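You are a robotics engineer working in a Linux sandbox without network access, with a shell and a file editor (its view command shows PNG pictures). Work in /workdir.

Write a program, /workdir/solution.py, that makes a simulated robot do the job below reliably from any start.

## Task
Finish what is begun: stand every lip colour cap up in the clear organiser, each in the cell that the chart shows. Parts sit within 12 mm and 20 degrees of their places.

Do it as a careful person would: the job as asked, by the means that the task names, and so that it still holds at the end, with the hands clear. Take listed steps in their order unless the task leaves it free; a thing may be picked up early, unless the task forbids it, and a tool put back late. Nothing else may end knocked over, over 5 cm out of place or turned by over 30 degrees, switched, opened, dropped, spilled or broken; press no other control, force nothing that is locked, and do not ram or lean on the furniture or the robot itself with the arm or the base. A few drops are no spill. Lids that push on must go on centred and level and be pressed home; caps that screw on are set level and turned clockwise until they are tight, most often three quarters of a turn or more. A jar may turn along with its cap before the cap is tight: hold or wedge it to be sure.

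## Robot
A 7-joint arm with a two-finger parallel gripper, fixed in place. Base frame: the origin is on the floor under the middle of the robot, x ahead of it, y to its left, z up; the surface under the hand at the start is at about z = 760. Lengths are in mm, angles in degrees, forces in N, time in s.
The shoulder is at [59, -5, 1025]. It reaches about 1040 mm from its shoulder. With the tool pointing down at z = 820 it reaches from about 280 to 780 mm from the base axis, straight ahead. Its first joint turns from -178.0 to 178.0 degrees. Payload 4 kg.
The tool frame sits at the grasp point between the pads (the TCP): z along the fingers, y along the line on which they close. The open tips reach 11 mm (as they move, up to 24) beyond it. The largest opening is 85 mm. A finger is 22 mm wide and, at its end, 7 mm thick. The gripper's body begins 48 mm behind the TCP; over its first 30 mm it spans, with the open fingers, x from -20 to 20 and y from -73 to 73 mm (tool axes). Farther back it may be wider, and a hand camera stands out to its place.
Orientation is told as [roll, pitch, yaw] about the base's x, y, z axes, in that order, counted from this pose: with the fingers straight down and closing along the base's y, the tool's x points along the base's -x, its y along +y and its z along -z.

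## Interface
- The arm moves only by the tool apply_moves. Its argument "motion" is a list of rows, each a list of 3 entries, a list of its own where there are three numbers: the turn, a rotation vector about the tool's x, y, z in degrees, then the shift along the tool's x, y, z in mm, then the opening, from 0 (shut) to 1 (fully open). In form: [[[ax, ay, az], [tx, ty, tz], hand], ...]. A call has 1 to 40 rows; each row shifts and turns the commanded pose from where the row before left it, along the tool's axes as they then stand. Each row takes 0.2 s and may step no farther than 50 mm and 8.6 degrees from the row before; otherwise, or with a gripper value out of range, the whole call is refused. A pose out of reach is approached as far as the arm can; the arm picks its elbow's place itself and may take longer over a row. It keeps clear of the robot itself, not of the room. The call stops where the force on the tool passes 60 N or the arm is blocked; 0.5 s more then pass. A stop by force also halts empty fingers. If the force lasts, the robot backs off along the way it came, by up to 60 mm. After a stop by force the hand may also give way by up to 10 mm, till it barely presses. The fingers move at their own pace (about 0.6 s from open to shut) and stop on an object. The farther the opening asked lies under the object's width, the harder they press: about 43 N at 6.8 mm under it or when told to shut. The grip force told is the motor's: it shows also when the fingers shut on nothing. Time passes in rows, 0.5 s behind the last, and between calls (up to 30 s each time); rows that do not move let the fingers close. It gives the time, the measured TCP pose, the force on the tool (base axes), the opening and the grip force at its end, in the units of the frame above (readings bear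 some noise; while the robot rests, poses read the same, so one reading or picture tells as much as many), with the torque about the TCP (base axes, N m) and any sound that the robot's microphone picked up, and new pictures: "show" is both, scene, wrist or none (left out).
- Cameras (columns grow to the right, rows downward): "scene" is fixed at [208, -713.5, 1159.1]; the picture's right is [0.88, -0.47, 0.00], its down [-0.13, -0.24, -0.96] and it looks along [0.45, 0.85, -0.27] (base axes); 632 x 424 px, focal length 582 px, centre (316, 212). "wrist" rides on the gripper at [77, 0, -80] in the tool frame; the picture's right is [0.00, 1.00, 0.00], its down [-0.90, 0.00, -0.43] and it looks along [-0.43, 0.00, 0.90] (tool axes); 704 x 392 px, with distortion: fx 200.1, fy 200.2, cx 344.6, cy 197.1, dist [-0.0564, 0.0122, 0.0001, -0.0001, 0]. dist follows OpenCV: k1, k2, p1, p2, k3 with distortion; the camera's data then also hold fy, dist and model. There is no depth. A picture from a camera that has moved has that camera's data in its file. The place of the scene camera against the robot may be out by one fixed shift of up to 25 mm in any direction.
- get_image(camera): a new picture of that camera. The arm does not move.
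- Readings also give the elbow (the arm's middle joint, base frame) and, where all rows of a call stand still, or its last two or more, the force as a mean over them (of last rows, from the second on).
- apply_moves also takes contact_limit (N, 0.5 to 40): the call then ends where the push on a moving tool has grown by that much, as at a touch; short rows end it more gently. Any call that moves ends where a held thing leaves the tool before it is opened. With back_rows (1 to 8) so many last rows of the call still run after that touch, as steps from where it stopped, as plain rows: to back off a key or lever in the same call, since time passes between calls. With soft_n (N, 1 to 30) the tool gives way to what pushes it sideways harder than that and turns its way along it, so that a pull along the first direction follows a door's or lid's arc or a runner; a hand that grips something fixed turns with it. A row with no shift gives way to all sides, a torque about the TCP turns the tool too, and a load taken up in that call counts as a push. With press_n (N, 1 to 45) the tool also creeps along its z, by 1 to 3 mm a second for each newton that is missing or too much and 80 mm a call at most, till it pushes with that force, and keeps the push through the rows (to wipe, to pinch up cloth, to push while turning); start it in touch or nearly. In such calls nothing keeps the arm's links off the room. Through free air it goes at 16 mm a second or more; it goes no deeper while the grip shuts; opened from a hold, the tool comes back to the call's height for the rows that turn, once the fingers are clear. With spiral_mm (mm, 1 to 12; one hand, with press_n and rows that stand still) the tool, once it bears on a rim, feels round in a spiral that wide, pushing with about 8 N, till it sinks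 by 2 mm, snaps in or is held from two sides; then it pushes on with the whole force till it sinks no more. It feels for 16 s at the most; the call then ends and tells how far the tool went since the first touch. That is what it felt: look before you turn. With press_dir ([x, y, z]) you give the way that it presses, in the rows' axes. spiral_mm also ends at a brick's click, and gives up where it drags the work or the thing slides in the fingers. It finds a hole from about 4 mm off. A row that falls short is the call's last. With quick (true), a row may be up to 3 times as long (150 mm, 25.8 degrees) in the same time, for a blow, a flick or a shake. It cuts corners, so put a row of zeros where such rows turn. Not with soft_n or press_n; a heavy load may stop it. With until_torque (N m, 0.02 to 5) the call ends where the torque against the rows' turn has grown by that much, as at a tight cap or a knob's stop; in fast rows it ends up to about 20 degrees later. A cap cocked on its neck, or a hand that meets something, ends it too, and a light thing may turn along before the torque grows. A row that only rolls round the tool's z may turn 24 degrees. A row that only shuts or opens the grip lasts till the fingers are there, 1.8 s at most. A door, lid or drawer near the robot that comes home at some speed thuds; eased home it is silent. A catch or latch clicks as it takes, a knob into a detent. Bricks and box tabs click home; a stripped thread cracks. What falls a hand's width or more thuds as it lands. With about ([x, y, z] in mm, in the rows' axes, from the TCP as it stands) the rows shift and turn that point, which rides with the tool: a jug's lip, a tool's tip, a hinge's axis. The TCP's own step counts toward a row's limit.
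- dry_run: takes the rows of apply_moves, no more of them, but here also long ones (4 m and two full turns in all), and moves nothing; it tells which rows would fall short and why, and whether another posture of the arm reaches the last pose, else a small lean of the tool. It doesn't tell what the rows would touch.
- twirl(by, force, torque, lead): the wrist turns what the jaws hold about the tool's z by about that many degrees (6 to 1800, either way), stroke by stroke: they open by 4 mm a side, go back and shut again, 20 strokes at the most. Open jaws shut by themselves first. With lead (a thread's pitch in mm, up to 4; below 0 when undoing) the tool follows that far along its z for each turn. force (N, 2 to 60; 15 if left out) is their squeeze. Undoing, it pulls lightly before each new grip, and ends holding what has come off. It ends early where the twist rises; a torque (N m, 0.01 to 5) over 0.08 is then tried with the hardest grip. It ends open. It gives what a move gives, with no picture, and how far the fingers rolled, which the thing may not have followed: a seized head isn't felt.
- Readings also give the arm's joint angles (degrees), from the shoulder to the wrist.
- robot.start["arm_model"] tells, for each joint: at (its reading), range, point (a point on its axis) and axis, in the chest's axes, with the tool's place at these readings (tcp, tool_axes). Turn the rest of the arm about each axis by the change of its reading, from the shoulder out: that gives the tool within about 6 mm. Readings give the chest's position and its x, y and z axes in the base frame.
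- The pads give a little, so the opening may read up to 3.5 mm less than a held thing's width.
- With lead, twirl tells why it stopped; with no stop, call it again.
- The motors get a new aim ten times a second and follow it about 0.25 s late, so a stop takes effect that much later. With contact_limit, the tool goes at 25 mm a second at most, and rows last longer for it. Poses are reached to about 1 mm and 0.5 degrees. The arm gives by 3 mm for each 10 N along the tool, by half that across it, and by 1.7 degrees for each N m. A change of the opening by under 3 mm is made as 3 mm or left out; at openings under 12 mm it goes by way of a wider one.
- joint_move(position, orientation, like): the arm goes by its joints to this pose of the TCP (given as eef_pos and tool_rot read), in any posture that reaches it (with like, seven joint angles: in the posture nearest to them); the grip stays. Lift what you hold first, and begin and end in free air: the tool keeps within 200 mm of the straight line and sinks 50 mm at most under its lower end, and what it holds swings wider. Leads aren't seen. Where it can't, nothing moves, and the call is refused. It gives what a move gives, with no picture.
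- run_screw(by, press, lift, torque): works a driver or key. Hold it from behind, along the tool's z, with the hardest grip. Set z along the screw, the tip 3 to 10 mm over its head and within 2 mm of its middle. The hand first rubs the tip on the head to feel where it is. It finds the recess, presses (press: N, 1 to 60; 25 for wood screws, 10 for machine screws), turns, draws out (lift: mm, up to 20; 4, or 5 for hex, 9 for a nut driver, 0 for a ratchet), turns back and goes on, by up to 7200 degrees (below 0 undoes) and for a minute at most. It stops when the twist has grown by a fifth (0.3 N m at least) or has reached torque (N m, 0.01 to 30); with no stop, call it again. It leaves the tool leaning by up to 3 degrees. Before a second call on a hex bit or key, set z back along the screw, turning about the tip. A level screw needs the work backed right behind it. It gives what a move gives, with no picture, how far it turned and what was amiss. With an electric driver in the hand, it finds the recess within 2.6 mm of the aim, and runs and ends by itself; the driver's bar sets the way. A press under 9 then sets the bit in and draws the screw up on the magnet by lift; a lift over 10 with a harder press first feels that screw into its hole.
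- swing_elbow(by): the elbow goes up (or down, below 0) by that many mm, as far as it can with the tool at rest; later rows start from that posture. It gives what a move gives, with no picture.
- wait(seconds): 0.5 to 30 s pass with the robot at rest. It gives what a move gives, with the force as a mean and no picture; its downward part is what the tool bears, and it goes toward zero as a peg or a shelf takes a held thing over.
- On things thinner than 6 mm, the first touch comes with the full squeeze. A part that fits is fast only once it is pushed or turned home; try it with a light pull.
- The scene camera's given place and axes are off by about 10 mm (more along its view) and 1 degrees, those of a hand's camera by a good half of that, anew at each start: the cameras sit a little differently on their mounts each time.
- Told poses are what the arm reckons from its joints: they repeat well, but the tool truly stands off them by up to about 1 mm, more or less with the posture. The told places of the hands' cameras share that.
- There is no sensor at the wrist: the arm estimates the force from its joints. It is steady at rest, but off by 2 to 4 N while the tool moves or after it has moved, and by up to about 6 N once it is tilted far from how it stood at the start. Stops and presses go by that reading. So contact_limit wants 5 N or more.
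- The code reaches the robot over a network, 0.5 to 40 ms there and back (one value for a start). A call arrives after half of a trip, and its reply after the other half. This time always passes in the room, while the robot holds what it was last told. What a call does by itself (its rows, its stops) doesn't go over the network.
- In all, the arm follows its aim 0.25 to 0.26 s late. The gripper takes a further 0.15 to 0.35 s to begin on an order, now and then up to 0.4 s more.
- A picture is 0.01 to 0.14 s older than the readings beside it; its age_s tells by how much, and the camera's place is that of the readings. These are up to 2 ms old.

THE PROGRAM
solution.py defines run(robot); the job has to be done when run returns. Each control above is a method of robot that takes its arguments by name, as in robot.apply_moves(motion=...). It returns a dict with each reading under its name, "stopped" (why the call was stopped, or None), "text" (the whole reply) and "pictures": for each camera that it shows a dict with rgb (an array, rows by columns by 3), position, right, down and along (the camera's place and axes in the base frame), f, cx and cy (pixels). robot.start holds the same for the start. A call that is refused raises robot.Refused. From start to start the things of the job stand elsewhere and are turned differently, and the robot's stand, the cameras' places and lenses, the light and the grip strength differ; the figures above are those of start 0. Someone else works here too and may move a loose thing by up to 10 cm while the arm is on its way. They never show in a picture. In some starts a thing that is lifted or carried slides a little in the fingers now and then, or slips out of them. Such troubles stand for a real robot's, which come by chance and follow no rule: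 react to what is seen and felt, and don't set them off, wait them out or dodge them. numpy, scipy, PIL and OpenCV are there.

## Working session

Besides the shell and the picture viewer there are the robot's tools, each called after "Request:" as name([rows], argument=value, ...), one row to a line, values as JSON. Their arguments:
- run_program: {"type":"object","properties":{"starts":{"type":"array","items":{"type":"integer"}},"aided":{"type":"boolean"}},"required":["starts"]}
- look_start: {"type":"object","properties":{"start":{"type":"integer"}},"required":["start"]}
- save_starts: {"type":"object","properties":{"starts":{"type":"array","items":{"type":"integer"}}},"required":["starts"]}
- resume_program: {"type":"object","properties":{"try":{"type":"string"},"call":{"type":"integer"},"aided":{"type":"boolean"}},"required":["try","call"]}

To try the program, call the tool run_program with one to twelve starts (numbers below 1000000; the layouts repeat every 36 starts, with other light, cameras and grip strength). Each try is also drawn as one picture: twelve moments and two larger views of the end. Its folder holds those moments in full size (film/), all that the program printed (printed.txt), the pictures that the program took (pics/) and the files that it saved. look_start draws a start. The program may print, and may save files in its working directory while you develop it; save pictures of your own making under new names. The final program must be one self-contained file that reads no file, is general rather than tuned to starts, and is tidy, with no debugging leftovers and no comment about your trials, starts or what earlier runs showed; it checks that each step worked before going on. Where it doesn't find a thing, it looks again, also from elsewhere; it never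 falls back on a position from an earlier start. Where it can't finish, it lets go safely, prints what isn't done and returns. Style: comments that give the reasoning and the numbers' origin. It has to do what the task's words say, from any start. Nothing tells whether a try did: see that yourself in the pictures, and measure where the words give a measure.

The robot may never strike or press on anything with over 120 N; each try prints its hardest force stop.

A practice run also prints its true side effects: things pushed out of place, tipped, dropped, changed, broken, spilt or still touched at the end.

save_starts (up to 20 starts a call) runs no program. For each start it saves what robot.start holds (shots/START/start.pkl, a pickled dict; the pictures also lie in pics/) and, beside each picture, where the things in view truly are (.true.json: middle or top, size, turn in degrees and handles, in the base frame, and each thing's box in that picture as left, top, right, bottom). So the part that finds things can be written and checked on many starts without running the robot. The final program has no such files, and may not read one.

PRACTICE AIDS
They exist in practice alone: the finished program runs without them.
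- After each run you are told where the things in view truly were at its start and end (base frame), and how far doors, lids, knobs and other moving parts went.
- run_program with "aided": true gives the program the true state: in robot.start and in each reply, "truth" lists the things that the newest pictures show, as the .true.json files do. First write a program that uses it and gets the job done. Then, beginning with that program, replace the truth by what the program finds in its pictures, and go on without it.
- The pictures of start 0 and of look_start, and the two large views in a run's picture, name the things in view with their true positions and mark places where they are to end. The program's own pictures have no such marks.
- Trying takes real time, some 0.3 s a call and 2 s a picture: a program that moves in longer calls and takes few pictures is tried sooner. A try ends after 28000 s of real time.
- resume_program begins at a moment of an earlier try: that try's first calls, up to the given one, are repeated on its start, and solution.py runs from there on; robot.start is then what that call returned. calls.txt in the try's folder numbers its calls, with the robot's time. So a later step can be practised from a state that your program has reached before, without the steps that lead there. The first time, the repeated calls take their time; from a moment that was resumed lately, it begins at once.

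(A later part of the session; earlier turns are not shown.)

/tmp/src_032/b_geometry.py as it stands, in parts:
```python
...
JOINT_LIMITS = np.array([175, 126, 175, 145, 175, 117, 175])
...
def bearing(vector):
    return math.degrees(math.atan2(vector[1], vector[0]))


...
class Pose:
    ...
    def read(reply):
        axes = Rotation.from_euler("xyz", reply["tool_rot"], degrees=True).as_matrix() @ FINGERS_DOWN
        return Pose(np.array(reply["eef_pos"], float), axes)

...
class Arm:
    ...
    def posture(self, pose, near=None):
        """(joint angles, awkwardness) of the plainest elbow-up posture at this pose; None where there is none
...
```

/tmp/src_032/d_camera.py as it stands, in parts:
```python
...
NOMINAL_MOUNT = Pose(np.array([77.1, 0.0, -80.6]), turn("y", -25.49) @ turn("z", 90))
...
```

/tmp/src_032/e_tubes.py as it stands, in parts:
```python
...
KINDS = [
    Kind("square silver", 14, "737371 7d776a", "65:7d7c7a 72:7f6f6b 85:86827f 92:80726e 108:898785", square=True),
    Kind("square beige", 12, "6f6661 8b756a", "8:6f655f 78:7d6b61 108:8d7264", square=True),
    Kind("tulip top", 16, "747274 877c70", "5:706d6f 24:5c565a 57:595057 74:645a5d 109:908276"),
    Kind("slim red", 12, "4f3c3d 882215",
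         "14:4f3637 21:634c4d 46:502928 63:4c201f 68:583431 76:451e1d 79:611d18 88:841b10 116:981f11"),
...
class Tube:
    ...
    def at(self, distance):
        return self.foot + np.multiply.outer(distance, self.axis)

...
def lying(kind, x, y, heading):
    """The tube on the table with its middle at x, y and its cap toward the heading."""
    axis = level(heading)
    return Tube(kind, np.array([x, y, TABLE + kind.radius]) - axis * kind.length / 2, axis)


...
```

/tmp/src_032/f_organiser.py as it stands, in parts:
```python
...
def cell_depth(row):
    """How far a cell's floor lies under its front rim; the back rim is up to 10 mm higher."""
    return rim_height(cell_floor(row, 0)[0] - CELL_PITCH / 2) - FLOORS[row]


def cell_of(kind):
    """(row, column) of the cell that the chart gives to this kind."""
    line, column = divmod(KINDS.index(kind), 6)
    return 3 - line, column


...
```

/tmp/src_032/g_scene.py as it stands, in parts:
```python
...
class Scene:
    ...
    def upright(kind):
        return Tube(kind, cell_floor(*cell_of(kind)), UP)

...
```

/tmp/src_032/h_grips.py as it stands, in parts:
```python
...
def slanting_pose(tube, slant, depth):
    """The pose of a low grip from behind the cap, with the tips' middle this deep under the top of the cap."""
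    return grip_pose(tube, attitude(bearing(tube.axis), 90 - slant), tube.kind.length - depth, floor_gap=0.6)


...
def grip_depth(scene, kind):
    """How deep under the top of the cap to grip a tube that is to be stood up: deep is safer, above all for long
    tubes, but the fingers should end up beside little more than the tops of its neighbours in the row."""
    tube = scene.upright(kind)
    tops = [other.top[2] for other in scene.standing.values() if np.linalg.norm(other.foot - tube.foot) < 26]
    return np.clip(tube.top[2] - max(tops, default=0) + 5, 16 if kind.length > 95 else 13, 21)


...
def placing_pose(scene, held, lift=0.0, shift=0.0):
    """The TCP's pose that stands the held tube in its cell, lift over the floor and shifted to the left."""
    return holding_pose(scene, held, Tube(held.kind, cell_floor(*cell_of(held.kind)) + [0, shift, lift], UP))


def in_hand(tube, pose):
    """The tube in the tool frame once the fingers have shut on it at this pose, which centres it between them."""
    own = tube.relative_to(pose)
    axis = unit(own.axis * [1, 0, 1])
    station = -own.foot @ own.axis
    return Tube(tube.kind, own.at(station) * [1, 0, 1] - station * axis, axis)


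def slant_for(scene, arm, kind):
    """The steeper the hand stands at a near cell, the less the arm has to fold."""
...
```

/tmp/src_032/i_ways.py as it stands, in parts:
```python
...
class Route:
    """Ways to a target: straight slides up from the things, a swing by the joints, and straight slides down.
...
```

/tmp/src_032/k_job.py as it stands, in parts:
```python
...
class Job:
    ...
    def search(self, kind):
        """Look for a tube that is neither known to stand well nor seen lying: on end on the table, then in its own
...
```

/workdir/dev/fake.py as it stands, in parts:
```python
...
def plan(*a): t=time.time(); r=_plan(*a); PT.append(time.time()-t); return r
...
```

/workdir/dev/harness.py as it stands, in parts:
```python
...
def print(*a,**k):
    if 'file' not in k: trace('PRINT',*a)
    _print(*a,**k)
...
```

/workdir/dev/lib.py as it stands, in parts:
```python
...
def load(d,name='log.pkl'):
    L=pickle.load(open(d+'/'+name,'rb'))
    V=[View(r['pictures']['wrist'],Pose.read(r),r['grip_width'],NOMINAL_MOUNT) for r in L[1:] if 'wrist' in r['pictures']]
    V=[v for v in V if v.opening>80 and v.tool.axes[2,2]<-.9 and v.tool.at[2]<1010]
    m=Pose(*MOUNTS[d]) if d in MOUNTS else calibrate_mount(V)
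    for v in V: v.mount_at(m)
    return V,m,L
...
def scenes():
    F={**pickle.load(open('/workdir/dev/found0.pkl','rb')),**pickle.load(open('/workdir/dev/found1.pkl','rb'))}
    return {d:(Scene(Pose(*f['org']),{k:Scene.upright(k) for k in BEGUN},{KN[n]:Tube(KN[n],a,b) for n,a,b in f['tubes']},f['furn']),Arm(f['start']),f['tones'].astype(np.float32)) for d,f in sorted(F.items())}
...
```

View /tmp/a1.png

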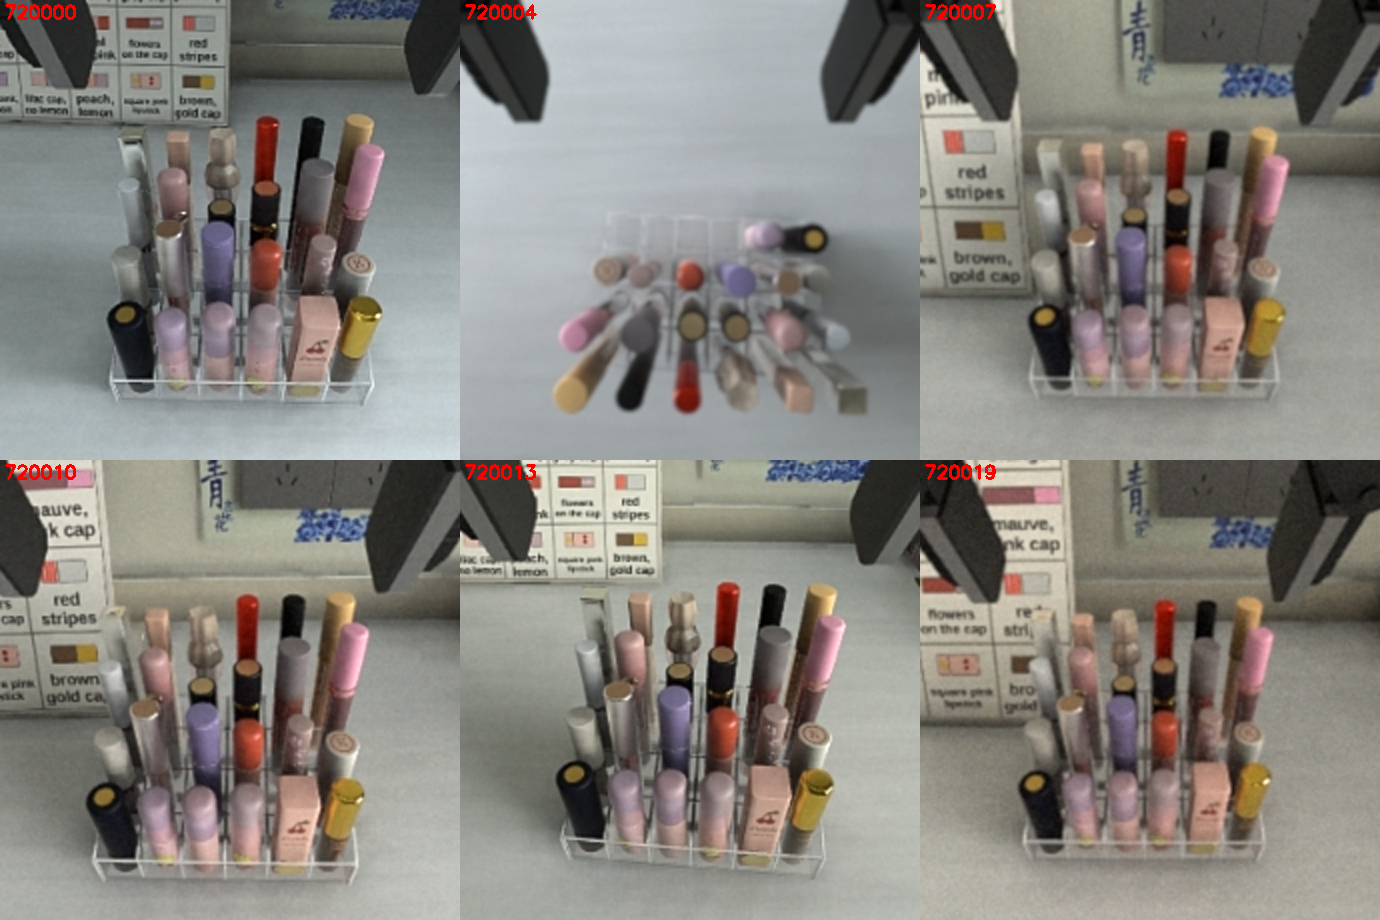

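View /tmp/a2.png

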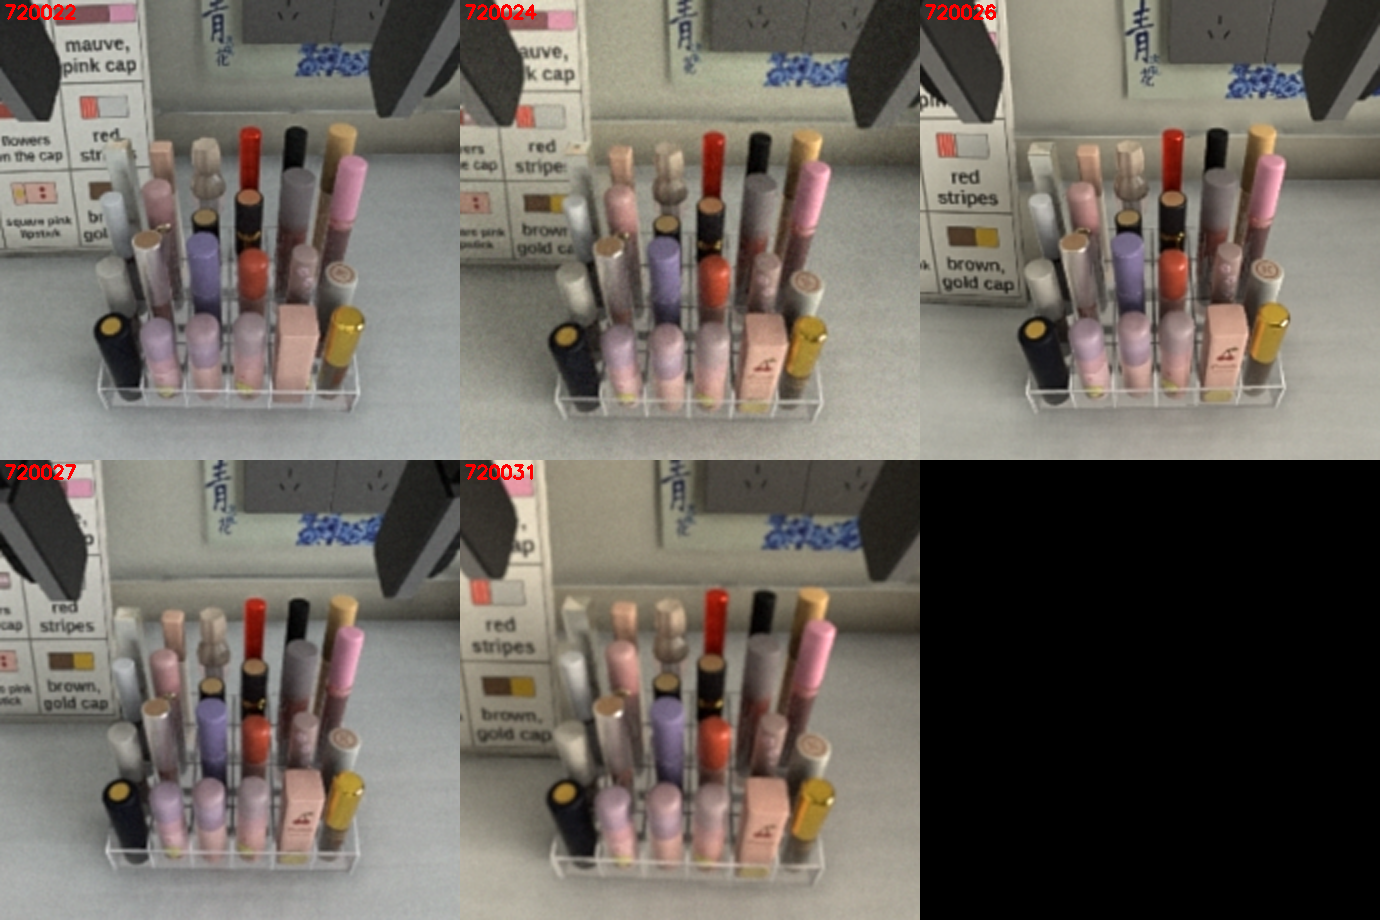

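```bash
cd /workdir; python - <<'E'
import glob,cv2,json,numpy as np,os
d='runs/033_start720004'
fs=sorted(glob.glob(d+'/pics/*_wrist.png'),key=lambda f:int(os.path.basename(f).split('_')[0]))
print(len(fs),fs[-3:])
cv2.imwrite('/tmp/a.png',np.hstack([cv2.resize(cv2.imread(f)[60:320,215:475][::-1,::-1],None,fx=1.8,fy=1.8,interpolation=cv2.INTER_CUBIC) for f in fs[-3:]]))
calls=[l.split() for l in open(d+'/calls.txt')]
last=0
for f in fs:
    n=int(os.path.basename(f).split('_')[0]); j=json.load(open(f[:-4]+'.json'))
    p=np.array(j['position']); a=np.array(j['along'])
    if not (1030<p[2]<1090 and a[0]>-0.2 and abs(a[1])<.1 and n-last==1): print(n,p.round(),a.round(2),end=' | ') if n>380 else None
    last=n
E
```

```text
302 ['runs/033_start720004/pics/1110_wrist.png', 'runs/033_start720004/pics/1111_wrist.png', 'runs/033_start720004/pics/1112_wrist.png']
382 [622. -60. 911.] [-0.11  0.41 -0.9 ] | 386 [623. -57. 911.] [-0.11  0.41 -0.9 ] | 397 [540. 264. 932.] [ 0.53  0.27 -0.8 ] | 401 [539. 263. 932.] [ 0.54  0.26 -0.8 ] | 406 [ 345. -117. 1116.] [ 0.8  -0.04 -0.59] | 407 [ 345. -116.  957.] [ 0.8  -0.04 -0.6 ] | 410 [ 346. -120.  951.] [ 0.8  -0.04 -0.6 ] | 415 [602. -21. 932.] [-0.12 -0.59 -0.8 ] | 419 [605. -21. 932.] [-0.14 -0.58 -0.8 ] | 424 [ 388.  -73. 1120.] [ 0.8  -0.04 -0.59] | 425 [349. -67. 961.] [ 0.8  -0.04 -0.59] | 427 [350. -67. 954.] [ 0.8  -0.04 -0.59] | 433 [ 701. -154.  911.] [-0.02  0.43 -0.9 ] | 437 [ 710. -155.  910.] [-0.06  0.43 -0.9 ] | 444 [646. -10. 932.] [ 0.32 -0.5  -0.81] | 448 [644.  -7. 933.] [ 0.33 -0.49 -0.81] | 453 [ 389.  -46. 1082.] [ 0.8  -0.04 -0.59] | 454 [349. -41. 960.] [ 0.81 -0.04 -0.58] | 457 [349. -42. 967.] [ 0.81 -0.04 -0.59] | 462 [629.  60. 929.] [ 0.53 -0.38 -0.76] | 466 [628.  60. 928.] [ 0.52 -0.39 -0.76] | 472 [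 300.  -37. 1007.] [ 0.76 -0.04 -0.65] | 473 [330. -41. 922.] [ 0.76 -0.03 -0.65] | 475 [330. -40. 911.] [ 0.76 -0.05 -0.65] | 482 [540. 121. 909.] [ 0.03 -0.43 -0.9 ] | 486 [539. 122. 910.] [ 0.04 -0.43 -0.9 ] | 497 [543. 268. 929.] [ 0.58  0.28 -0.76] | 502 [541. 266. 928.] [ 0.58  0.29 -0.76] | 508 [ 332.  -16. 1051.] [ 0.76 -0.04 -0.65] | 509 [332. -15. 931.] [ 0.76 -0.05 -0.65] | 511 [332. -16. 935.] [ 0.76 -0.04 -0.65] | 517 [ 749. -235.  911.] [-0.43  0.02 -0.9 ] | 521 [ 749. -234.  910.] [-0.43  0.01 -0.9 ] | 534 [ 590. -229.  931.] [ 0.62  0.07 -0.78] | 538 [ 589. -230.  930.] [ 0.62  0.07 -0.78] | 559 [ 545. -120. 1078.] [-0.09 -0.   -1.  ] | 574 [ 591. -229.  931.] [ 0.62  0.07 -0.78] | 578 [ 590. -229.  931.] [ 0.62  0.07 -0.78] | 598 [ 564. -191. 1078.] [-0.1  0.  -1. ] | 614 [ 590. -230.  930.] [ 0.62  0.08 -0.78] | 618 [ 591. -230.  930.] [ 0.62  0.08 -0.78] | 637 [ 589. -261. 1076.] [-0.09  0.   -1.  ] | 648 [ 445. -281. 1076.] [-0.1  -0.   -0.99] | 653 [ 590. -230.  931.] [ 0.62  0.07 -0.78] | 657 [ 590. -230.  931.] [ 0.62  0.07 -0.78] | 676 [ 545. -120. 1077.] [-0.1 -0.  -1. ] | 681 [ 546.  260. 1078.] [-0.1  0.  -1. ] | 692 [ 591. -231.  930.] [ 0.62  0.08 -0.78] | 696 [ 591. -230.  931.] [ 0.61  0.08 -0.79] | 716 [ 564. -192. 1077.] [-0.09  0.   -1.  ] | 731 [ 589. -228.  930.] [ 0.62  0.07 -0.78] | 735 [ 590. -228.  931.] [ 0.62  0.06 -0.78] | 755 [ 589. -260. 1077.] [-0.09 -0.   -1.  ] | 770 [ 590. -231.  931.] [ 0.62  0.09 -0.78] | 774 [ 590. -230.  930.] [ 0.62  0.08 -0.78] | 794 [ 544. -119. 1076.] [-0.09 -0.   -1.  ] | 809 [ 590. -231.  930.] [ 0.62  0.08 -0.78] | 813 [ 589. -230.  930.] [ 0.61  0.08 -0.78] | 833 [ 565. -192. 1077.] [-0.1  0.  -1. ] | 848 [ 590. -229.  930.] [ 0.62  0.07 -0.78] | 852 [ 590. -228.  930.] [ 0.62  0.07 -0.78] | 872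 [ 589. -260. 1077.] [-0.1 -0.  -1. ] | 887 [ 590. -228.  930.] [ 0.62  0.07 -0.78] | 891 [ 590. -228.  931.] [ 0.62  0.07 -0.78] | 910 [ 545. -121. 1078.] [-0.09  0.   -1.  ] | 918 [ 400.  399. 1076.] [-0.09  0.   -1.  ] | 926 [ 590. -230.  931.] [ 0.62  0.08 -0.78] | 930 [ 590. -228.  930.] [ 0.62  0.07 -0.78] | 949 [ 566. -190. 1077.] [-0.1  0.  -1. ] | 965 [ 590. -230.  931.] [ 0.62  0.08 -0.78] | 969 [ 590. -230.  931.] [ 0.62  0.07 -0.78] | 988 [ 589. -260. 1077.] [-0.09  0.   -1.  ] | 1003 [ 591. -232.  930.] [ 0.62  0.09 -0.78] | 1007 [ 590. -230.  930.] [ 0.61  0.08 -0.78] | 1013 [ 295.  -85. 1041.] [ 0.79 -0.03 -0.62] | 1014 [325. -92. 922.] [ 0.78 -0.04 -0.62] | 1016 [324. -90. 911.] [ 0.78 -0.04 -0.62] | 1021 [531. 312. 931.] [ 0.55  0.29 -0.78] | 1025 [532. 311. 930.] [ 0.55  0.3  -0.78] | 1030 [ 326.  -66. 1050.] [ 0.78 -0.04 -0.62] | 1031 [326. -64. 930.] [ 0.78 -0.04 -0.63] | 1033 [327. -66. 935.] [ 0.78 -0.04 -0.62] | 1040 [748. -83. 897.] [ 0.61 -0.12 -0.78] | 1044 [750. -82. 898.] [ 0.61 -0.12 -0.78] | 1056 [ 584. -230.  932.] [ 0.59  0.07 -0.8 ] | 1060 [ 583. -231.  932.] [ 0.59  0.07 -0.8 ] | 1067 [ 295. -108. 1090.] [ 0.8  -0.04 -0.6 ] | 1068 [ 323. -115.  931.] [ 0.8  -0.04 -0.6 ] | 1070 [ 322. -117.  932.] [ 0.8  -0.04 -0.6 ] | 1074 [ 692. -246.  896.] [ 0.61  0.01 -0.8 ] | 1078 [ 694. -245.  896.] [ 0.61 -0.01 -0.79] | 1090 [ 583. -229.  932.] [ 0.59  0.07 -0.8 ] | 1094 [ 582. -229.  933.] [ 0.59  0.06 -0.8 ] | 1102 [ 321. -141. 1132.] [ 0.8  -0.04 -0.59] | 1103 [ 320. -141.  932.] [ 0.8  -0.04 -0.59] | 1105 [ 321. -141.  936.] [ 0.8  -0.04 -0.6 ] | 1110 [ 339.  -25. 1020.] [ 0.77  0.   -0.63] | 1111 [ 316.  -83. 1020.] [ 0.77  0.   -0.64] | 1112 [ 333. -145. 1020.] [ 0.77  0.   -0.64] | 
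```

View /tmp/a.png

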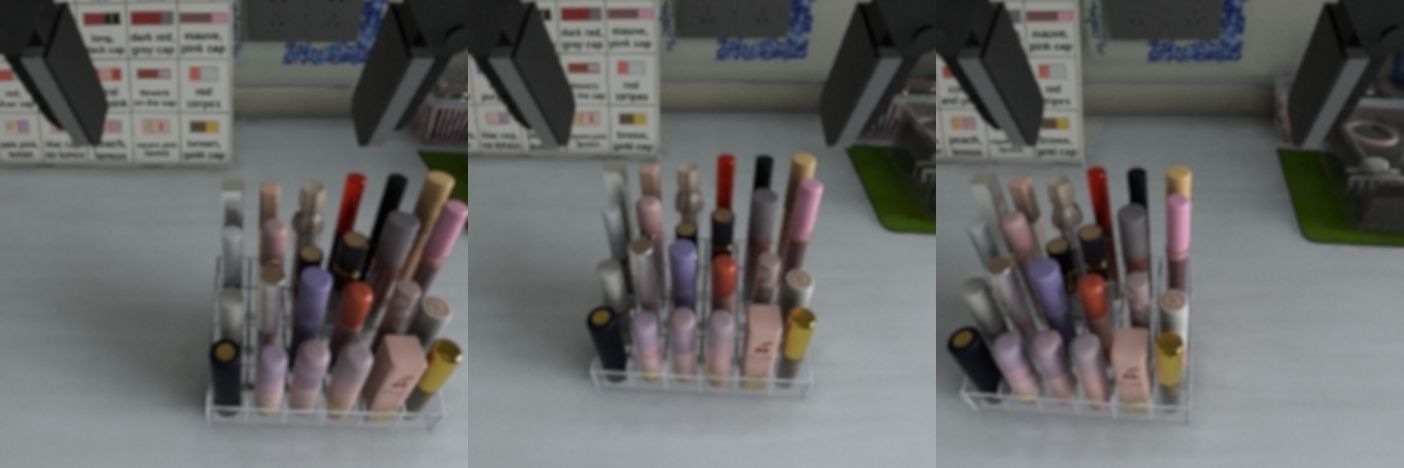

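```bash
cd /workdir; sed -n '488,530p' runs/033_start720004/calls.txt | tr '\n' ';' | cut -c1-2500; echo; sed -n '935,960p' runs/033_start720004/calls.txt | tr '\n' ';'; echo; ls runs/033_start720004/pics | grep png | sort -n | awk -F_ '$1>530 && $1<580' | tr '\n' ' '; cat src/c_hand.py
```

```text
488 1176.0 s apply_moves;489 1178.0 s apply_moves;490 1179.3 s apply_moves;491 1180.7 s apply_moves;492 1183.8 s joint_move;493 1186.9 s joint_move;494 1187.8 s apply_moves;495 1189.7 s apply_moves;496 1191.5 s apply_moves;497 1193.5 s apply_moves;498 1195.2 s apply_moves;499 1197.9 s apply_moves;500 1199.7 s apply_moves;501 1201.6 s apply_moves;502 1203.5 s apply_moves;503 1206.0 s apply_moves;504 1207.9 s apply_moves;505 1209.8 s apply_moves;506 1222.0 s apply_moves;507 1224.3 s joint_move;508 1226.7 s joint_move;509 1229.0 s joint_move;510 1230.7 s apply_moves;511 1233.6 s apply_moves;512 1235.5 s apply_moves;513 1237.1 s apply_moves;514 1238.2 s apply_moves;515 1240.1 s apply_moves;516 1243.1 s joint_move;517 1246.1 s joint_move;518 1248.2 s joint_move;519 1249.5 s joint_move;520 1253.0 s joint_move;521 1256.0 s joint_move;522 1258.8 s joint_move;523 1260.1 s apply_moves;524 1262.0 s apply_moves;525 1263.7 s apply_moves;526 1265.2 s apply_moves;527 1268.3 s joint_move;528 1271.3 s joint_move;529 1272.7 s apply_moves;530 1274.4 s apply_moves;

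935 2297.0 s apply_moves;936 2299.8 s apply_moves;937 2304.2 s joint_move;938 2308.6 s joint_move;939 2309.9 s apply_moves;940 2311.8 s apply_moves;941 2313.5 s apply_moves;942 2317.4 s apply_moves;943 2319.8 s joint_move;944 2322.1 s joint_move;945 2324.5 s joint_move;946 2327.4 s apply_moves;947 2330.3 s apply_moves;948 2332.2 s apply_moves;949 2333.9 s apply_moves;950 2335.0 s apply_moves;951 2340.4 s apply_moves;952 2344.2 s joint_move;953 2347.9 s joint_move;954 2351.5 s joint_move;955 2355.2 s joint_move;956 2358.9 s joint_move;957 2359.8 s apply_moves;958 2361.5 s apply_moves;959 2364.9 s apply_moves;960 2366.6 s apply_moves;
534_wrist.png 538_wrist.png 559_wrist.png 560_wrist.png 561_wrist.png 562_wrist.png 563_wrist.png 564_wrist.png 565_wrist.png 566_wrist.png 567_wrist.png 568_wrist.png 569_wrist.png 574_wrist.png 578_wrist.png # ---------------------------------------------------------------- the shape of the hand

PAD_HALF_WIDTH, PAD_THICKNESS = 11.0, 7.5


def tip_reach(opening):
    """How far the finger tips reach beyond the TCP: each finger swings on a 57.5 mm link, so 10.5 mm when open
    and 24 mm when nearly shut."""
    return math.sqrt(57.5 ** 2 - (opening / 2 - 5.7) ** 2) - 33.6


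def prism(outline, half_width, spacing):
    """Points on the walls of a body with this (y, z) outline that spans x = +-half_width."""
    outline = np.array(outline, float)
    rim = np.concatenate([np.linspace(a, b, max(1, round(np.linalg.norm(b - a) / spacing)), endpoint=False)
                          for a, b in zip(outline, np.roll(outline, -1, axis=0))])
    layers = np.linspace(-half_width, half_width, max(3, round(2 * half_width / spacing) + 1))
    return np.array([[x, y, z] for x in layers for y, z in rim])


def link(a, b, radius):
    """Outline of a bar with round ends between two pivots."""
    arc = radius * level(bearing(b - a) + np.linspace(-90, 90, 5))[:, :2]
    return np.concatenate([b + arc, a - arc])


@functools.lru_cache(maxsize=None)
def finger_parts(opening):
    """Surface points (tool frame) of each convex part of both fingers at this whole opening, pads first.
    The linkage was measured in the hand camera's pictures."""
    y, z = opening / 2, tip_reach(opening)
    knuckle_root, driver_root = np.array([13.2, -78.0]), np.array([30.6, -84.0])
    knuckle = np.array([y + 7.5, z - 44.5])
    heel = knuckle + [18.0, -6.5]
    driver = driver_root + 31.7 * level(bearing(knuckle - knuckle_root) - 56.7)[:2]
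    back = y + PAD_THICKNESS
    half = [prism([[y, z], [back, z], [back, z - 37.5], [y, z - 37.5]], PAD_HALF_WIDTH, 3.7),
            prism([[back, z - 6], [y + 11, z - 8], [y + 13.4, z - 15], [y + 13.4, z - 41], [back, z - 41]], 6.7, 5),
            prism(link(knuckle, heel, 6), 6.7, 7), prism(link(heel, driver, 6), 12, 8),
            prism(link(driver_root, driver, 7), 12, 12), prism(link(knuckle_root, knuckle, 6.5), 19.5, 10)]
    return [part * [1, side, 1] for part in half for side in (1, -1)]


def drum(radius, front, back):
    return np.array([radius * level(a) + z * UP for a in range(0, 360, 20) for z in np.arange(front, back, -15)])


PALM = prism([[-14, -48.5], [14, -48.5], [38, -72], [38, -90], [-38, -90], [-38, -72]], 20, 10)
# The gripper's base, the arm's last link, the plug opposite the camera, and the camera on its bracket.
HAND_BODY = np.concatenate([
    PALM, drum(39, -82, -140), drum(48, -140, -350),
    prism([[-16, -98], [16, -98], [16, -145], [-16, -145]], 12.5, 12) + [-42.5, 0, 0],
    prism([[-26, -70], [26, -70], [26, -135], [-26, -135]], 28, 14) + [85, 0, 0]])


def hand_points(opening):
    return np.concatenate(finger_parts(round(opening)) + [HAND_BODY])
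```

```bash
cd /workdir; sed -n '528,580p' runs/033_start720004/calls.txt | awk '{printf "%s %s %s; ",$1,$2,substr($4,1,1)}'; echo; grep -n "class Arm" -A135 src/b_geometry.py; grep -rh -i "refus" runs/*/trace.txt runs/*/printed.txt 2>/dev/null | cut -c1-260 | sort | uniq -c | sort -rn | head -8; cat runs/033_start720004/pics/538_wrist.json
```

```text
528 1271.3 j; 529 1272.7 a; 530 1274.4 a; 531 1276.9 a; 532 1278.8 a; 533 1280.7 a; 534 1282.6 a; 535 1284.3 a; 536 1286.4 a; 537 1288.5 a; 538 1291.0 a; 539 1292.9 a; 540 1294.9 a; 541 1310.4 a; 542 1312.7 j; 543 1315.5 j; 544 1317.9 j; 545 1319.8 a; 546 1322.8 a; 547 1324.8 a; 548 1326.3 a; 549 1327.4 a; 550 1329.3 a; 551 1332.2 j; 552 1335.4 j; 553 1337.9 j; 554 1339.3 j; 555 1343.2 j; 556 1345.9 j; 557 1348.7 j; 558 1350.0 a; 559 1351.9 a; 560 1353.4 a; 561 1355.3 a; 562 1358.5 j; 563 1361.6 j; 564 1362.9 a; 565 1364.8 a; 566 1366.7 a; 567 1368.6 a; 568 1370.3 a; 569 1372.3 a; 570 1374.1 a; 571 1376.0 a; 572 1378.1 a; 573 1380.0 a; 574 1382.1 a; 575 1384.1 a; 576 1398.8 a; 577 1401.2 j; 578 1403.5 j; 579 1405.8 j; 580 1407.8 a; 
76:class Arm:
77-    """Shoulder, elbow and wrist as ideal ball, hinge and ball. That is true to about 2 degrees: enough to choose
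78-    a posture, which the robot then solves exactly."""
79-
80-    def __init__(self, start):
81-        points = np.array(start["arm_model"]["point"])
82-        self.shoulder = np.array(start["chest position"]) + [points[0, 0], points[0, 1], points[1, 2]]
83-
84-    def forward(self, joints):
85-        """The tool's pose, the elbow and the wrist at these joint angles."""
86-        upper = turn("z", joints[0]) @ turn("y", joints[1])
87-        lower = upper @ turn("z", -joints[2]) @ turn("y", joints[3])
88-        tool = lower @ turn("z", -joints[4]) @ turn("y", joints[5]) @ turn("z", 180 - joints[6])
89-        elbow = self.shoulder + UPPER_ARM * upper[:, 2]
90-        wrist = elbow + FOREARM * lower[:, 2]
91-        return Pose(wrist + WRIST_TO_TCP * tool[:, 2], tool), elbow, wrist
92-
93-    def posture(self, pose, near=None):
94-        """(joint angles, awkwardness) of the plainest elbow-up posture at this pose; None where there is none
95-        that leaves the joints 6 degrees of play."""
96-        reach = pose.at - WRIST_TO_TCP * pose.axes[:, 2] - self.shoulder
97-        span = np.linalg.norm(reach)
98-        if not 260 < span < 722:        # the elbow bends from 142 down to 22 degrees
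99-            return None
100-        along = reach / span
101-        top = unit(UP - along * along[2])
102-        swivel = np.arange(-40, 41, 4.0)
103-        out = np.outer(np.cos(np.radians(swivel)), top) + np.outer(np.sin(np.radians(swivel)), np.cross(along, top))
104-        ahead = (UPPER_ARM ** 2 - FOREARM ** 2 + span ** 2) / (2 * span)
105-        elbow = ahead * along + math.sqrt(UPPER_ARM ** 2 - ahead ** 2) * out
106-        side = np.where(elbow[:, :2] @ reach[:2] < 0, -1, 1)        # the upper arm may lean backward
107-        j1 = np.degrees(np.arctan2(side * elbow[:, 1], side * elbow[:, 0]))
108-        j2 = side * np.degrees(np.arccos(elbow[:, 2] / UPPER_ARM))
109-        upper = turn("z", j1) @ turn("y", j2)
110-        forearm = np.einsum("nji,nj->ni", upper, (reach - elbow) / FOREARM)
111-        j3 = -np.degrees(np.arctan2(forearm[:, 1], forearm[:, 0]))
112-        j4 = np.degrees(np.arccos(forearm[:, 2]))
113-        rest = (upper @ turn("z", -j3) @ turn("y", j4)).transpose(0, 2, 1) @ pose.axes
114-        options = []
115-        for flip in (1, -1):
116-            j5 = -np.degrees(np.arctan2(flip * rest[:, 1, 2], flip * rest[:, 0, 2]))
117-            j6 = flip * np.degrees(np.arccos(np.clip(rest[:, 2, 2], -1, 1)))
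118-            j7 = wrap(180 - np.degrees(np.arctan2(flip * rest[:, 2, 1], -flip * rest[:, 2, 0])))
119-            options.append(np.stack([j1, j2, j3, j4, j5, j6, j7], axis=1))
120-        options = np.concatenate(options)
121-        play = (JOINT_LIMITS - abs(options))[:, [0, 1, 2, 4, 5, 6]].min(axis=1)
122-        cost = (np.tile(swivel, 2) / 25) ** 2 + (options[:, 4] / 90) ** 2 + (np.maximum(0, 25 - play) / 12) ** 2
123-        cost[play < 6] = np.inf
124-        travel = 0 if near is None else abs(options - near).max(axis=1) / 150
125-        best = np.argmin(cost + travel)
126-        return (options[best], cost[best]) if np.isfinite(cost[best]) else None
127-
128-    def follow(self, joints, pose):
129-        """The posture at this pose that is nearest to these joint angles: about where a slide takes the arm."""
130-
131-        def misfit(angles):
132-            there = self.forward(angles)[0]
133-            return np.r_[there.at - pose.at, 200 * (there.axes - pose.axes).ravel(), 0.2 * (angles - joints)]
134-
135-        return least_squares(misfit, joints, bounds=(-JOINT_LIMITS - 5, JOINT_LIMITS + 5), ftol=0.01).x
136-
137-    def within_reach(self, pose):
138-        """The pose, if need be with the hand leaning back toward the shoulder; None if even that is too far."""
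139-        for lean in (0, 10, 20, 30):
140-            tilt = Rotation.from_rotvec(lean * level(bearing(pose.at) - 90), degrees=True).as_matrix()
141-            if self.posture(leaning := Pose(pose.at, tilt @ pose.axes)):
142-                return leaning
143-        return None
      6 Refused: it found no way there; nothing moved
      2 Refused: row 1 steps farther than a row can; nothing moved
{"position": [589.0, -230.4, 930.4], "right": [0.1124, -0.9937, -0.0004], "down": [-0.7758, -0.0875, -0.6249], "along": [0.6209, 0.0706, -0.7806], "f": 200.1, "cx": 344.6, "cy": 197.1, "fy": 200.2, "dist": [-0.0564, 0.0122, 0.0001, -0.0001, 0], "model": "radial", "age_s": 0.023}
```

```bash
cd /workdir; cat dev/fake.py; ls shots | tr '\n' ' '; grep -n "class Scene" -A75 src/g_scene.py
```

```text
# kinematic stand-in for the robot: checks the planning code paths and timing without the simulator
exec(open('/workdir/dev/lib.py').read())
class Fake:
    def __init__(s,arm,start):
        s.arm=arm; s.p=Pose(np.array([560.,380,975]),attitude(180,20)); s.q=arm.posture(s.p)[0]; s.w=85; s.start={**start,**s.rep()}; s.n=0; s.t=0; s.job=None; s.low=[]; s.top=[]; s.min=np.full(3,99.)
    def rep(s): return dict(eef_pos=s.p.at.tolist(),tool_rot=Rotation.from_matrix(s.p.axes@FINGERS_DOWN).as_euler('xyz',degrees=True).tolist(),grip_width=s.w,stopped=None,**{'joint angles':list(s.q)})
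    def room(s,p):
        h=s.job.hand; S=s.job.scene; b=hand_points(s.w); b=p.to_base(np.concatenate([b,h.held.surface()]) if h.held else b)
        return np.array([S.from_cells(b).min(),S.from_furniture(b).min(),b[:,2].min()-TABLE])
    def apply_moves(s,motion,**k):
        s.n+=1; s.t+=.5+.2*len(motion); up=True
        for a,t,g in motion:
            assert np.linalg.norm(a)<8.6 and np.linalg.norm(t)<=50 and 0<=g<=1
            p=s.p; s.p=Pose(s.p.to_base(np.array(t,float)),s.p.axes@Rotation.from_rotvec(a,degrees=True).as_matrix())
            if g: s.w=g*85
            elif not s.job.hand.held: s.w=min(s.job.scene.lying.values(),key=lambda t:t.distance(s.p.to_base(np.array([0,0,20.])))).kind.width
            if 'contact_limit' not in k and math.dist(p.at[:2],s.p.at[:2])>.5 and ((r:=s.room(s.p))<[3.5,0,24]).any(): s.low.append(('slide',r.round()))
            r=s.arm.posture(s.p,s.q)
            if r is None: s.low.append(('reach',s.p.at.round()))
            else: s.q=r[0]
        return s.rep()
    def joint_move(s,position,orientation,like):
        s.n+=1; s.t+=.5+abs(s.q-like).max()/20; P=[s.arm.forward(q)[0] for q in np.linspace(s.q,like,20)]
        s.min=np.minimum(s.min,np.min([s.room(p) for p in P],axis=0))
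        if s.job.hand.held: s.top.append(max(s.job.hand.held.seen_from(p).middle[2] for p in P)-TABLE)
        s.q=np.array(like); s.p=Pose.read(dict(eef_pos=position,tool_rot=orientation)); return s.rep()
def fsurvey(s):
    for x,y in (SURVEY[0],SURVEY[-1]): s.hand.travel(s.scene,Pose(np.array([x,y,975.]),attitude(180,20)),85)
    s.unsure=False
Hand.view=lambda s:None; Job.survey=fsurvey; Fake.Refused=KeyError; Job.refit=lambda s,v,t:t; Job.relocate=lambda s,v:None; Scene.sight=lambda *a:None
turned_in_hand=has_rival=lambda *a:None; Scene.find_upright=lambda s,v,k,c:Match(Scene.upright(k),1,1,1)
_seat=seating; LIFTS=[]; PT=[]
def seating(S,h): r=_seat(S,h); LIFTS.append('%s:%g/%.1f'%(h.kind.name[:5],*r) if r else h.kind.name+'NONE'); return r
_plan=Route.plan
def plan(*a): t=time.time(); r=_plan(*a); PT.append(time.time()-t); return r
Route.plan=plan
F={**pickle.load(open('/workdir/dev/found0.pkl','rb')),**pickle.load(open('/workdir/dev/found1.pkl','rb'))}
if __name__=='__main__':
  for n,(d,(S,arm,t)) in enumerate(scenes().items()):
    if not (any(d.endswith('start'+a) for a in sys.argv[1:]) or sys.argv[1]=='%%%d'%(n%2)): continue
    t0=time.time(); R=Fake(arm,F[d]['start']); J=Job(R); R.job=J; J.scene=S; J.done.update(BEGUN); LIFTS.clear(); PT.clear(); J.work()
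    print(d[14:],'%.0fs'%(time.time()-t0),'plan %d %.1f %.1f'%(len(PT),np.mean(PT),max(PT)),'calls',R.n,'sim %.0f'%R.t,len(J.done),'swing',R.min.round(),'top',np.percentile(R.top,[50,100]).round(),R.low[:4],*(LIFTS if '-v' in sys.argv else []),flush=True)
0 1 10 11 12 13 14 15 16 17 18 19 2 20 21 22 23 24 25 26 27 28 29 3 30 31 32 33 34 35 4 5 6 7 8 9 18:class Scene:
19-    organiser: Pose
20-    standing: dict          # kind: its tube in the organiser's frame
21-    lying: dict             # kind: its tube on the table
22-    furniture: np.ndarray   # map of the signed distance from the chart, the wall, the boxes and the unseen
23-
24-    @staticmethod
25-    def upright(kind):
26-        return Tube(kind, cell_floor(*cell_of(kind)), UP)
27-
28-    def standing_tubes(self):
29-        return [tube.seen_from(self.organiser) for tube in self.standing.values()]
30-
31-    def to_do(self):
32-        return [kind for kind in KINDS if kind not in self.standing]
33-
34-    def without(self, kind):
35-        return replace(self, standing={k: tube for k, tube in self.standing.items() if k is not kind},
36-                       lying={k: tube for k, tube in self.lying.items() if k is not kind})
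37-
38-    def sight(self, view, within=math.inf):
39-        """(view, mask of what is hidden neither by the hand nor by a tube that stands within this level distance
40-        of the camera)."""
41-        tubes = [tube for tube in self.standing_tubes() if math.dist(tube.top[:2], view.camera.at[:2]) < within]
42-        return view, view.open_sky * ~view.silhouette([tube.surface() for tube in tubes], grow=2)
43-
44-    def sights_of(self, views, tube):
45-        """The views with masks of what hides this standing tube."""
46-        others = self.without(tube.kind)
47-        return [others.sight(view, math.dist(tube.top[:2], view.camera.at[:2])) for view in views]
48-
49-    def find_upright(self, views, kind, cell):
50-        """The best match for a tube of this kind in this cell."""
51-        tube = Tube(kind, cell_floor(*cell), UP).seen_from(self.organiser)
52-        return fit_upright(self.sights_of(views, tube), tube)
53-
54-    def agreement(self, views):
55-        """The mean colour likeness of what shows of the standing tubes."""
56-        ratings = np.array([rate(self.sights_of(views, tube), tube.kind, tube.foot[None], tube.axis[None])
57-                            for tube in self.standing_tubes()])[..., 0]
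58-        return ratings[:, 0] @ ratings[:, 2] / (ratings[:, 2].sum() + 0.1)
59-
60-    def locate(self, views, guesses):
61-        """(score from 0 to 2, pose) of the organiser's best fit near any of the guesses. The rims give the exact
62-        pose, but look alike from cell to cell; the standing tubes tell which cell is which."""
63-        sights = [(view, view.open_sky) for view in views]
64-        fits = sorted((fit_organiser(sights, guess, self.standing.values()) for guess in guesses),
65-                      key=lambda found: -found[1])
66-        near = sorted(views, key=lambda view: math.dist(view.camera.at, fits[0][0].at))[:3]
67-        return max(((share + replace(self, organiser=pose).agreement(near), pose) for pose, share in fits[:5]),
68-                   key=lambda option: option[0])
69-
70-    def map_table(self, views):
71-        """Find the lip colours that are still to do. Whatever else is not table, the flat green mat or the
72-        organiser is taken to be tall furniture."""
73-        sights = [self.sight(view) for view in views]
74-        tones, points = mosaic(sights), map_points(TABLE + 8)
75-        smooth = cv2.GaussianBlur(tones, (0, 0), 1.2)
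76-        bare, by_organiser = bare_table(tones), self.from_organiser(points) < 28
77-        mat = (smooth[..., 1] < -0.08) & (smooth[..., 2] > 0.28)
78-        found = find_tubes(sights, tones, handicaps(bare, by_organiser), self.to_do())
79-        self.lying = {tube.kind: tube for tube in found}
80-        clear = opened(bare, 9, 0) | mat | by_organiser | (nearest(found, points) < 20)
81-        clear |= points[..., 0] < 420       # the table's front edge and the floor before it
82-        solid = opened(~clear, 16, 1200)
83-        self.furniture = MAP_CELL * (distance_transform_edt(~solid) - distance_transform_edt(solid)).astype(np.float32)
84-
85-    def find_stray(self, views, kind):
86-        """The best match for a tube of this kind that has fallen and come to stand on the table."""
87-        sights = [self.sight(view) for view in views]
88-        bare, points = bare_table(mosaic(sights)), map_points(TABLE + 8)
89-        possible = ~bare & (handicaps(bare, self.from_organiser(points) < 28) == 0) & (self.from_things(points) > 6)
90-        possible[0, 0] = True
91-        return find_on_end(sights, kind, points[::3, ::3, :2][possible[::3, ::3]])
92-
93-    def from_furniture(self, points):
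```

```bash
cd /workdir; cat > /tmp/r.py <<'E'
__name__='x'
exec(open('/workdir/dev/fake.py').read())
import json
d=[d for d in scenes() if d.endswith('start4')][0]; S,arm,t=scenes()[d]
print(S.organiser.at, bearing(S.organiser.axes[:,0]), JOINT_LIMITS)
row=[k for k in KINDS if cell_of(k)[0]==0]; print([k.name for k in row])
todo=row[2:]
S.standing={k:Scene.upright(k) for k in KINDS if k not in todo}; S.lying={}
def tool(n):
    j=json.load(open(f'/workdir/runs/033_start720004/pics/{n}_wrist.json'))
    cam=Pose(np.array(j['position']),np.array([j['right'],j['down'],j['along']]).T)
    ax=cam.axes@NOMINAL_MOUNT.axes.T
    ax=Rotation.from_matrix(ax).as_matrix()
    return Pose(cam.at-ax@NOMINAL_MOUNT.at,ax)
k=[k for k in row if 'lilac' in k.name][0]
for n in (538,578,618,657,1007):
    here=tool(n); sl=slant_for(S,arm,k); tb=lying(k,0,0,0); held=in_hand(tb,slanting_pose(tb,sl,grip_depth(S,k)))
    tg=placing_pose(S,held,cell_depth(0)+22); r=Route(S,arm,18,held,tg); j=arm.posture(here)[0]
    up,q,down=r.plan(here,j)
    print(n,sl,here.at.round(),j.round(),'up',[p.at.round() for p in up],'q',q.round(),'down',[p.at.round() for p in down])
print('ok',tool(1013).at.round(),arm.posture(tool(1013))[0].round(),tool(1014).at.round(),arm.posture(tool(1014))[0].round())
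for a in r.arrivals: print(round(a[0]),a[1].round(),a[2][-1].at.round(),arm.posture(a[2][-1])[0].round())
E
OMP_NUM_THREADS=1 timeout 200 python /tmp/r.py; grep -h "joint" runs/027_start364/trace.txt runs/027_start373/trace.txt runs/02[5-6]*/trace.txt | python -c "
import sys,re
L=[]
for l in sys.stdin:
    m=re.search(r'J \[(.*?)\]',l)
    if m: L.append(([int(x) for x in m.group(1).split()],re.search(r'\[(.*?)\]',l).group(1)))
L.sort(key=lambda x:-x[0][3])
for x in L[:8]: print(x)"
```

```text
[478.35 -85.81 760.  ] -3.2036632644030023 [175 126 175 145 175 117 175]
['black lipstick', 'pale pink, lemon', 'lilac cap, no lemon', 'peach, lemon', 'square pink lipstick', 'brown, gold cap']
538 24 [ 628. -226.  826.] [-42.  54.   0. 117.  52. -59.  -8.] up [array([ 628., -226.,  851.])] q [ -29.  -21.   -5.  141.  -16.   38. -149.] down [array([302., -50., 977.]), array([430., -71., 892.])]
578 24 [ 629. -225.  826.] [-41.  54.  -0. 117.  51. -58.  -7.] up [array([ 629., -225.,  851.])] q [ -29.  -21.   -5.  141.  -16.   38. -149.] down [array([302., -50., 977.]), array([430., -71., 892.])]
618 24 [ 629. -225.  825.] [-42.  54.  -0. 117.  53. -58.  -8.] up [array([ 629., -225.,  850.])] q [ -29.  -21.   -5.  141.  -16.   38. -149.] down [array([302., -50., 977.]), array([430., -71., 892.])]
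657 24 [ 628. -225.  826.] [-41.  54.   0. 117.  51. -58.  -8.] up [array([ 628., -225.,  851.])] q [ -29.  -21.   -5.  141.  -16.   38. -149.] down [array([302., -50., 977.]), array([430., -71., 892.])]
1007 24 [ 628. -225.  826.] [-42.  54.  -0. 116.  54. -58.  -9.] up [array([ 628., -225.,  851.])] q [ -29.  -21.   -5.  141.  -16.   38. -149.] down [array([302., -50., 977.]), array([430., -71., 892.])]
ok [ 400.  -90. 1003.] [ -23.   -7.   -0.  128.  -15.   35. -149.] [429. -97. 884.] [ -34.   13.  -15.  137.  -41.    6. -123.]
102 [ 30. 359. 100.] [361. -59. 942.] [ -44.   -7.  -24.  140.  -22.   24. -146.]
95 [ 24. 301. 135.] [430. -71. 977.] [  74.    6.   94.  126.  -23.   33. -147.]
113 [ 30. 325. 135.] [401. -66. 977.] [ -50.   -5.  -32.  130.  -16.   32. -153.]
137 [ 30. 359. 135.] [361. -59. 977.] [ -33.  -11.  -13.  135.  -16.   33. -152.]
173 [ 30. 412. 135.] [302. -50. 977.] [ -29.  -21.   -5.  141.  -16.   38. -149.]
130 [ 30. 301. 170.] [ 430.  -71. 1012.] [ -78.   -6.  -57.  122.  -19.   40. -152.]
148 [ 30. 325. 170.] [ 401.  -66. 1012.] [ -54.   -9.  -33.  125.  -19.   41. -151.]
174 [ 30. 267. 170.] [ 470.  -77. 1012.] [  52.    6.   72.  116.  -19.   40. -153.]
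172 [ 30. 359. 170.] [ 361.  -59. 1012.] [ -41.  -15.  -18.  130.  -18.   42. -150.]
208 [ 30. 412. 170.] [ 302.  -50. 1012.] [ -28.  -24.   -4.  135.  -13.   47. -152.]
170 [ 30. 301. 210.] [ 430.  -71. 1052.] [ -73.  -10.  -50.  116.  -20.   49. -150.]
188 [ 30. 325. 210.] [ 401.  -66. 1052.] [ -46.  -11.  -24.  119.  -16.   49. -154.]
204 [ 30. 267. 210.] [ 470.  -77. 1052.] [  74.    8.   96.  111.  -21.   48. -151.]
212 [ 30. 359. 210.] [ 361.  -59. 1052.] [ -37.  -17.  -14.  124.  -15.   51. -153.]
248 [ 30. 412. 210.] [ 302.  -50. 1052.] [ -34.  -26.   -7.  128.  -15.   56. -150.]
210 [ 30. 301. 250.] [ 430.  -71. 1092.] [ -65.  -11.  -41.  110.  -18.   56. -153.]
228 [ 30. 325. 250.] [ 401.  -66. 1092.] [ -53.  -14.  -28.  113.  -18.   58. -152.]
244 [ 30. 267. 250.] [ 470.  -77. 1092.] [ -95.   -8.  -72.  105.  -18.   56. -154.]
252 [ 30. 359. 250.] [ 361.  -59. 1092.] [ -44.  -19.  -17.  117.  -17.   60. -151.]
288 [ 30. 412. 250.] [ 302.  -50. 1092.] [ -33.  -27.   -6.  121.  -14.   64. -152.]
260 [ 30. 301. 300.] [ 430.  -71. 1142.] [ -70.  -13.  -42.  101.  -19.   67. -152.]
278 [ 30. 325. 300.] [ 401.  -66. 1142.] [ -49.  -14.  -24.  105.  -16.   67. -155.]
294 [ 30. 267. 300.] [ 470.  -77. 1142.] [ -94.  -10.  -67.   97.  -20.   66. -153.]
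302 [ 30. 359. 300.] [ 361.  -59. 1142.] [ -42.  -19.  -15.  108.  -15.   69. -154.]
338 [ 30. 412. 300.] [ 302.  -50. 1142.] [ -38.  -27.   -8.  112.  -15.   74. -151.]
([52, -12, 48, 141, 31, 21, 149], '385.1, -19.1, 952.6')
([28, -10, 1, 141, 31, 28, 123], '348.1, 65.0, 956.3')
([-6, 18, 12, 141, 9, -41, -8], '562.1, -125.2, 986.7')
([-2, 21, 11, 141, 7, -46, -7], '579.0, -83.3, 985.9')
([-19, 28, -9, 141, -4, -50, 6], '576.4, -116.2, 946.7')
([-23, 42, 6, 141, 7, -66, -4], '548.4, -232.2, 876.4')
([-10, 18, 12, 141, 9, -41, -8], '551.9, -156.4, 986.1')
([-68, 8, -19, 141, 85, -50, -36], '461.9, -99.7, 1026.6')
```

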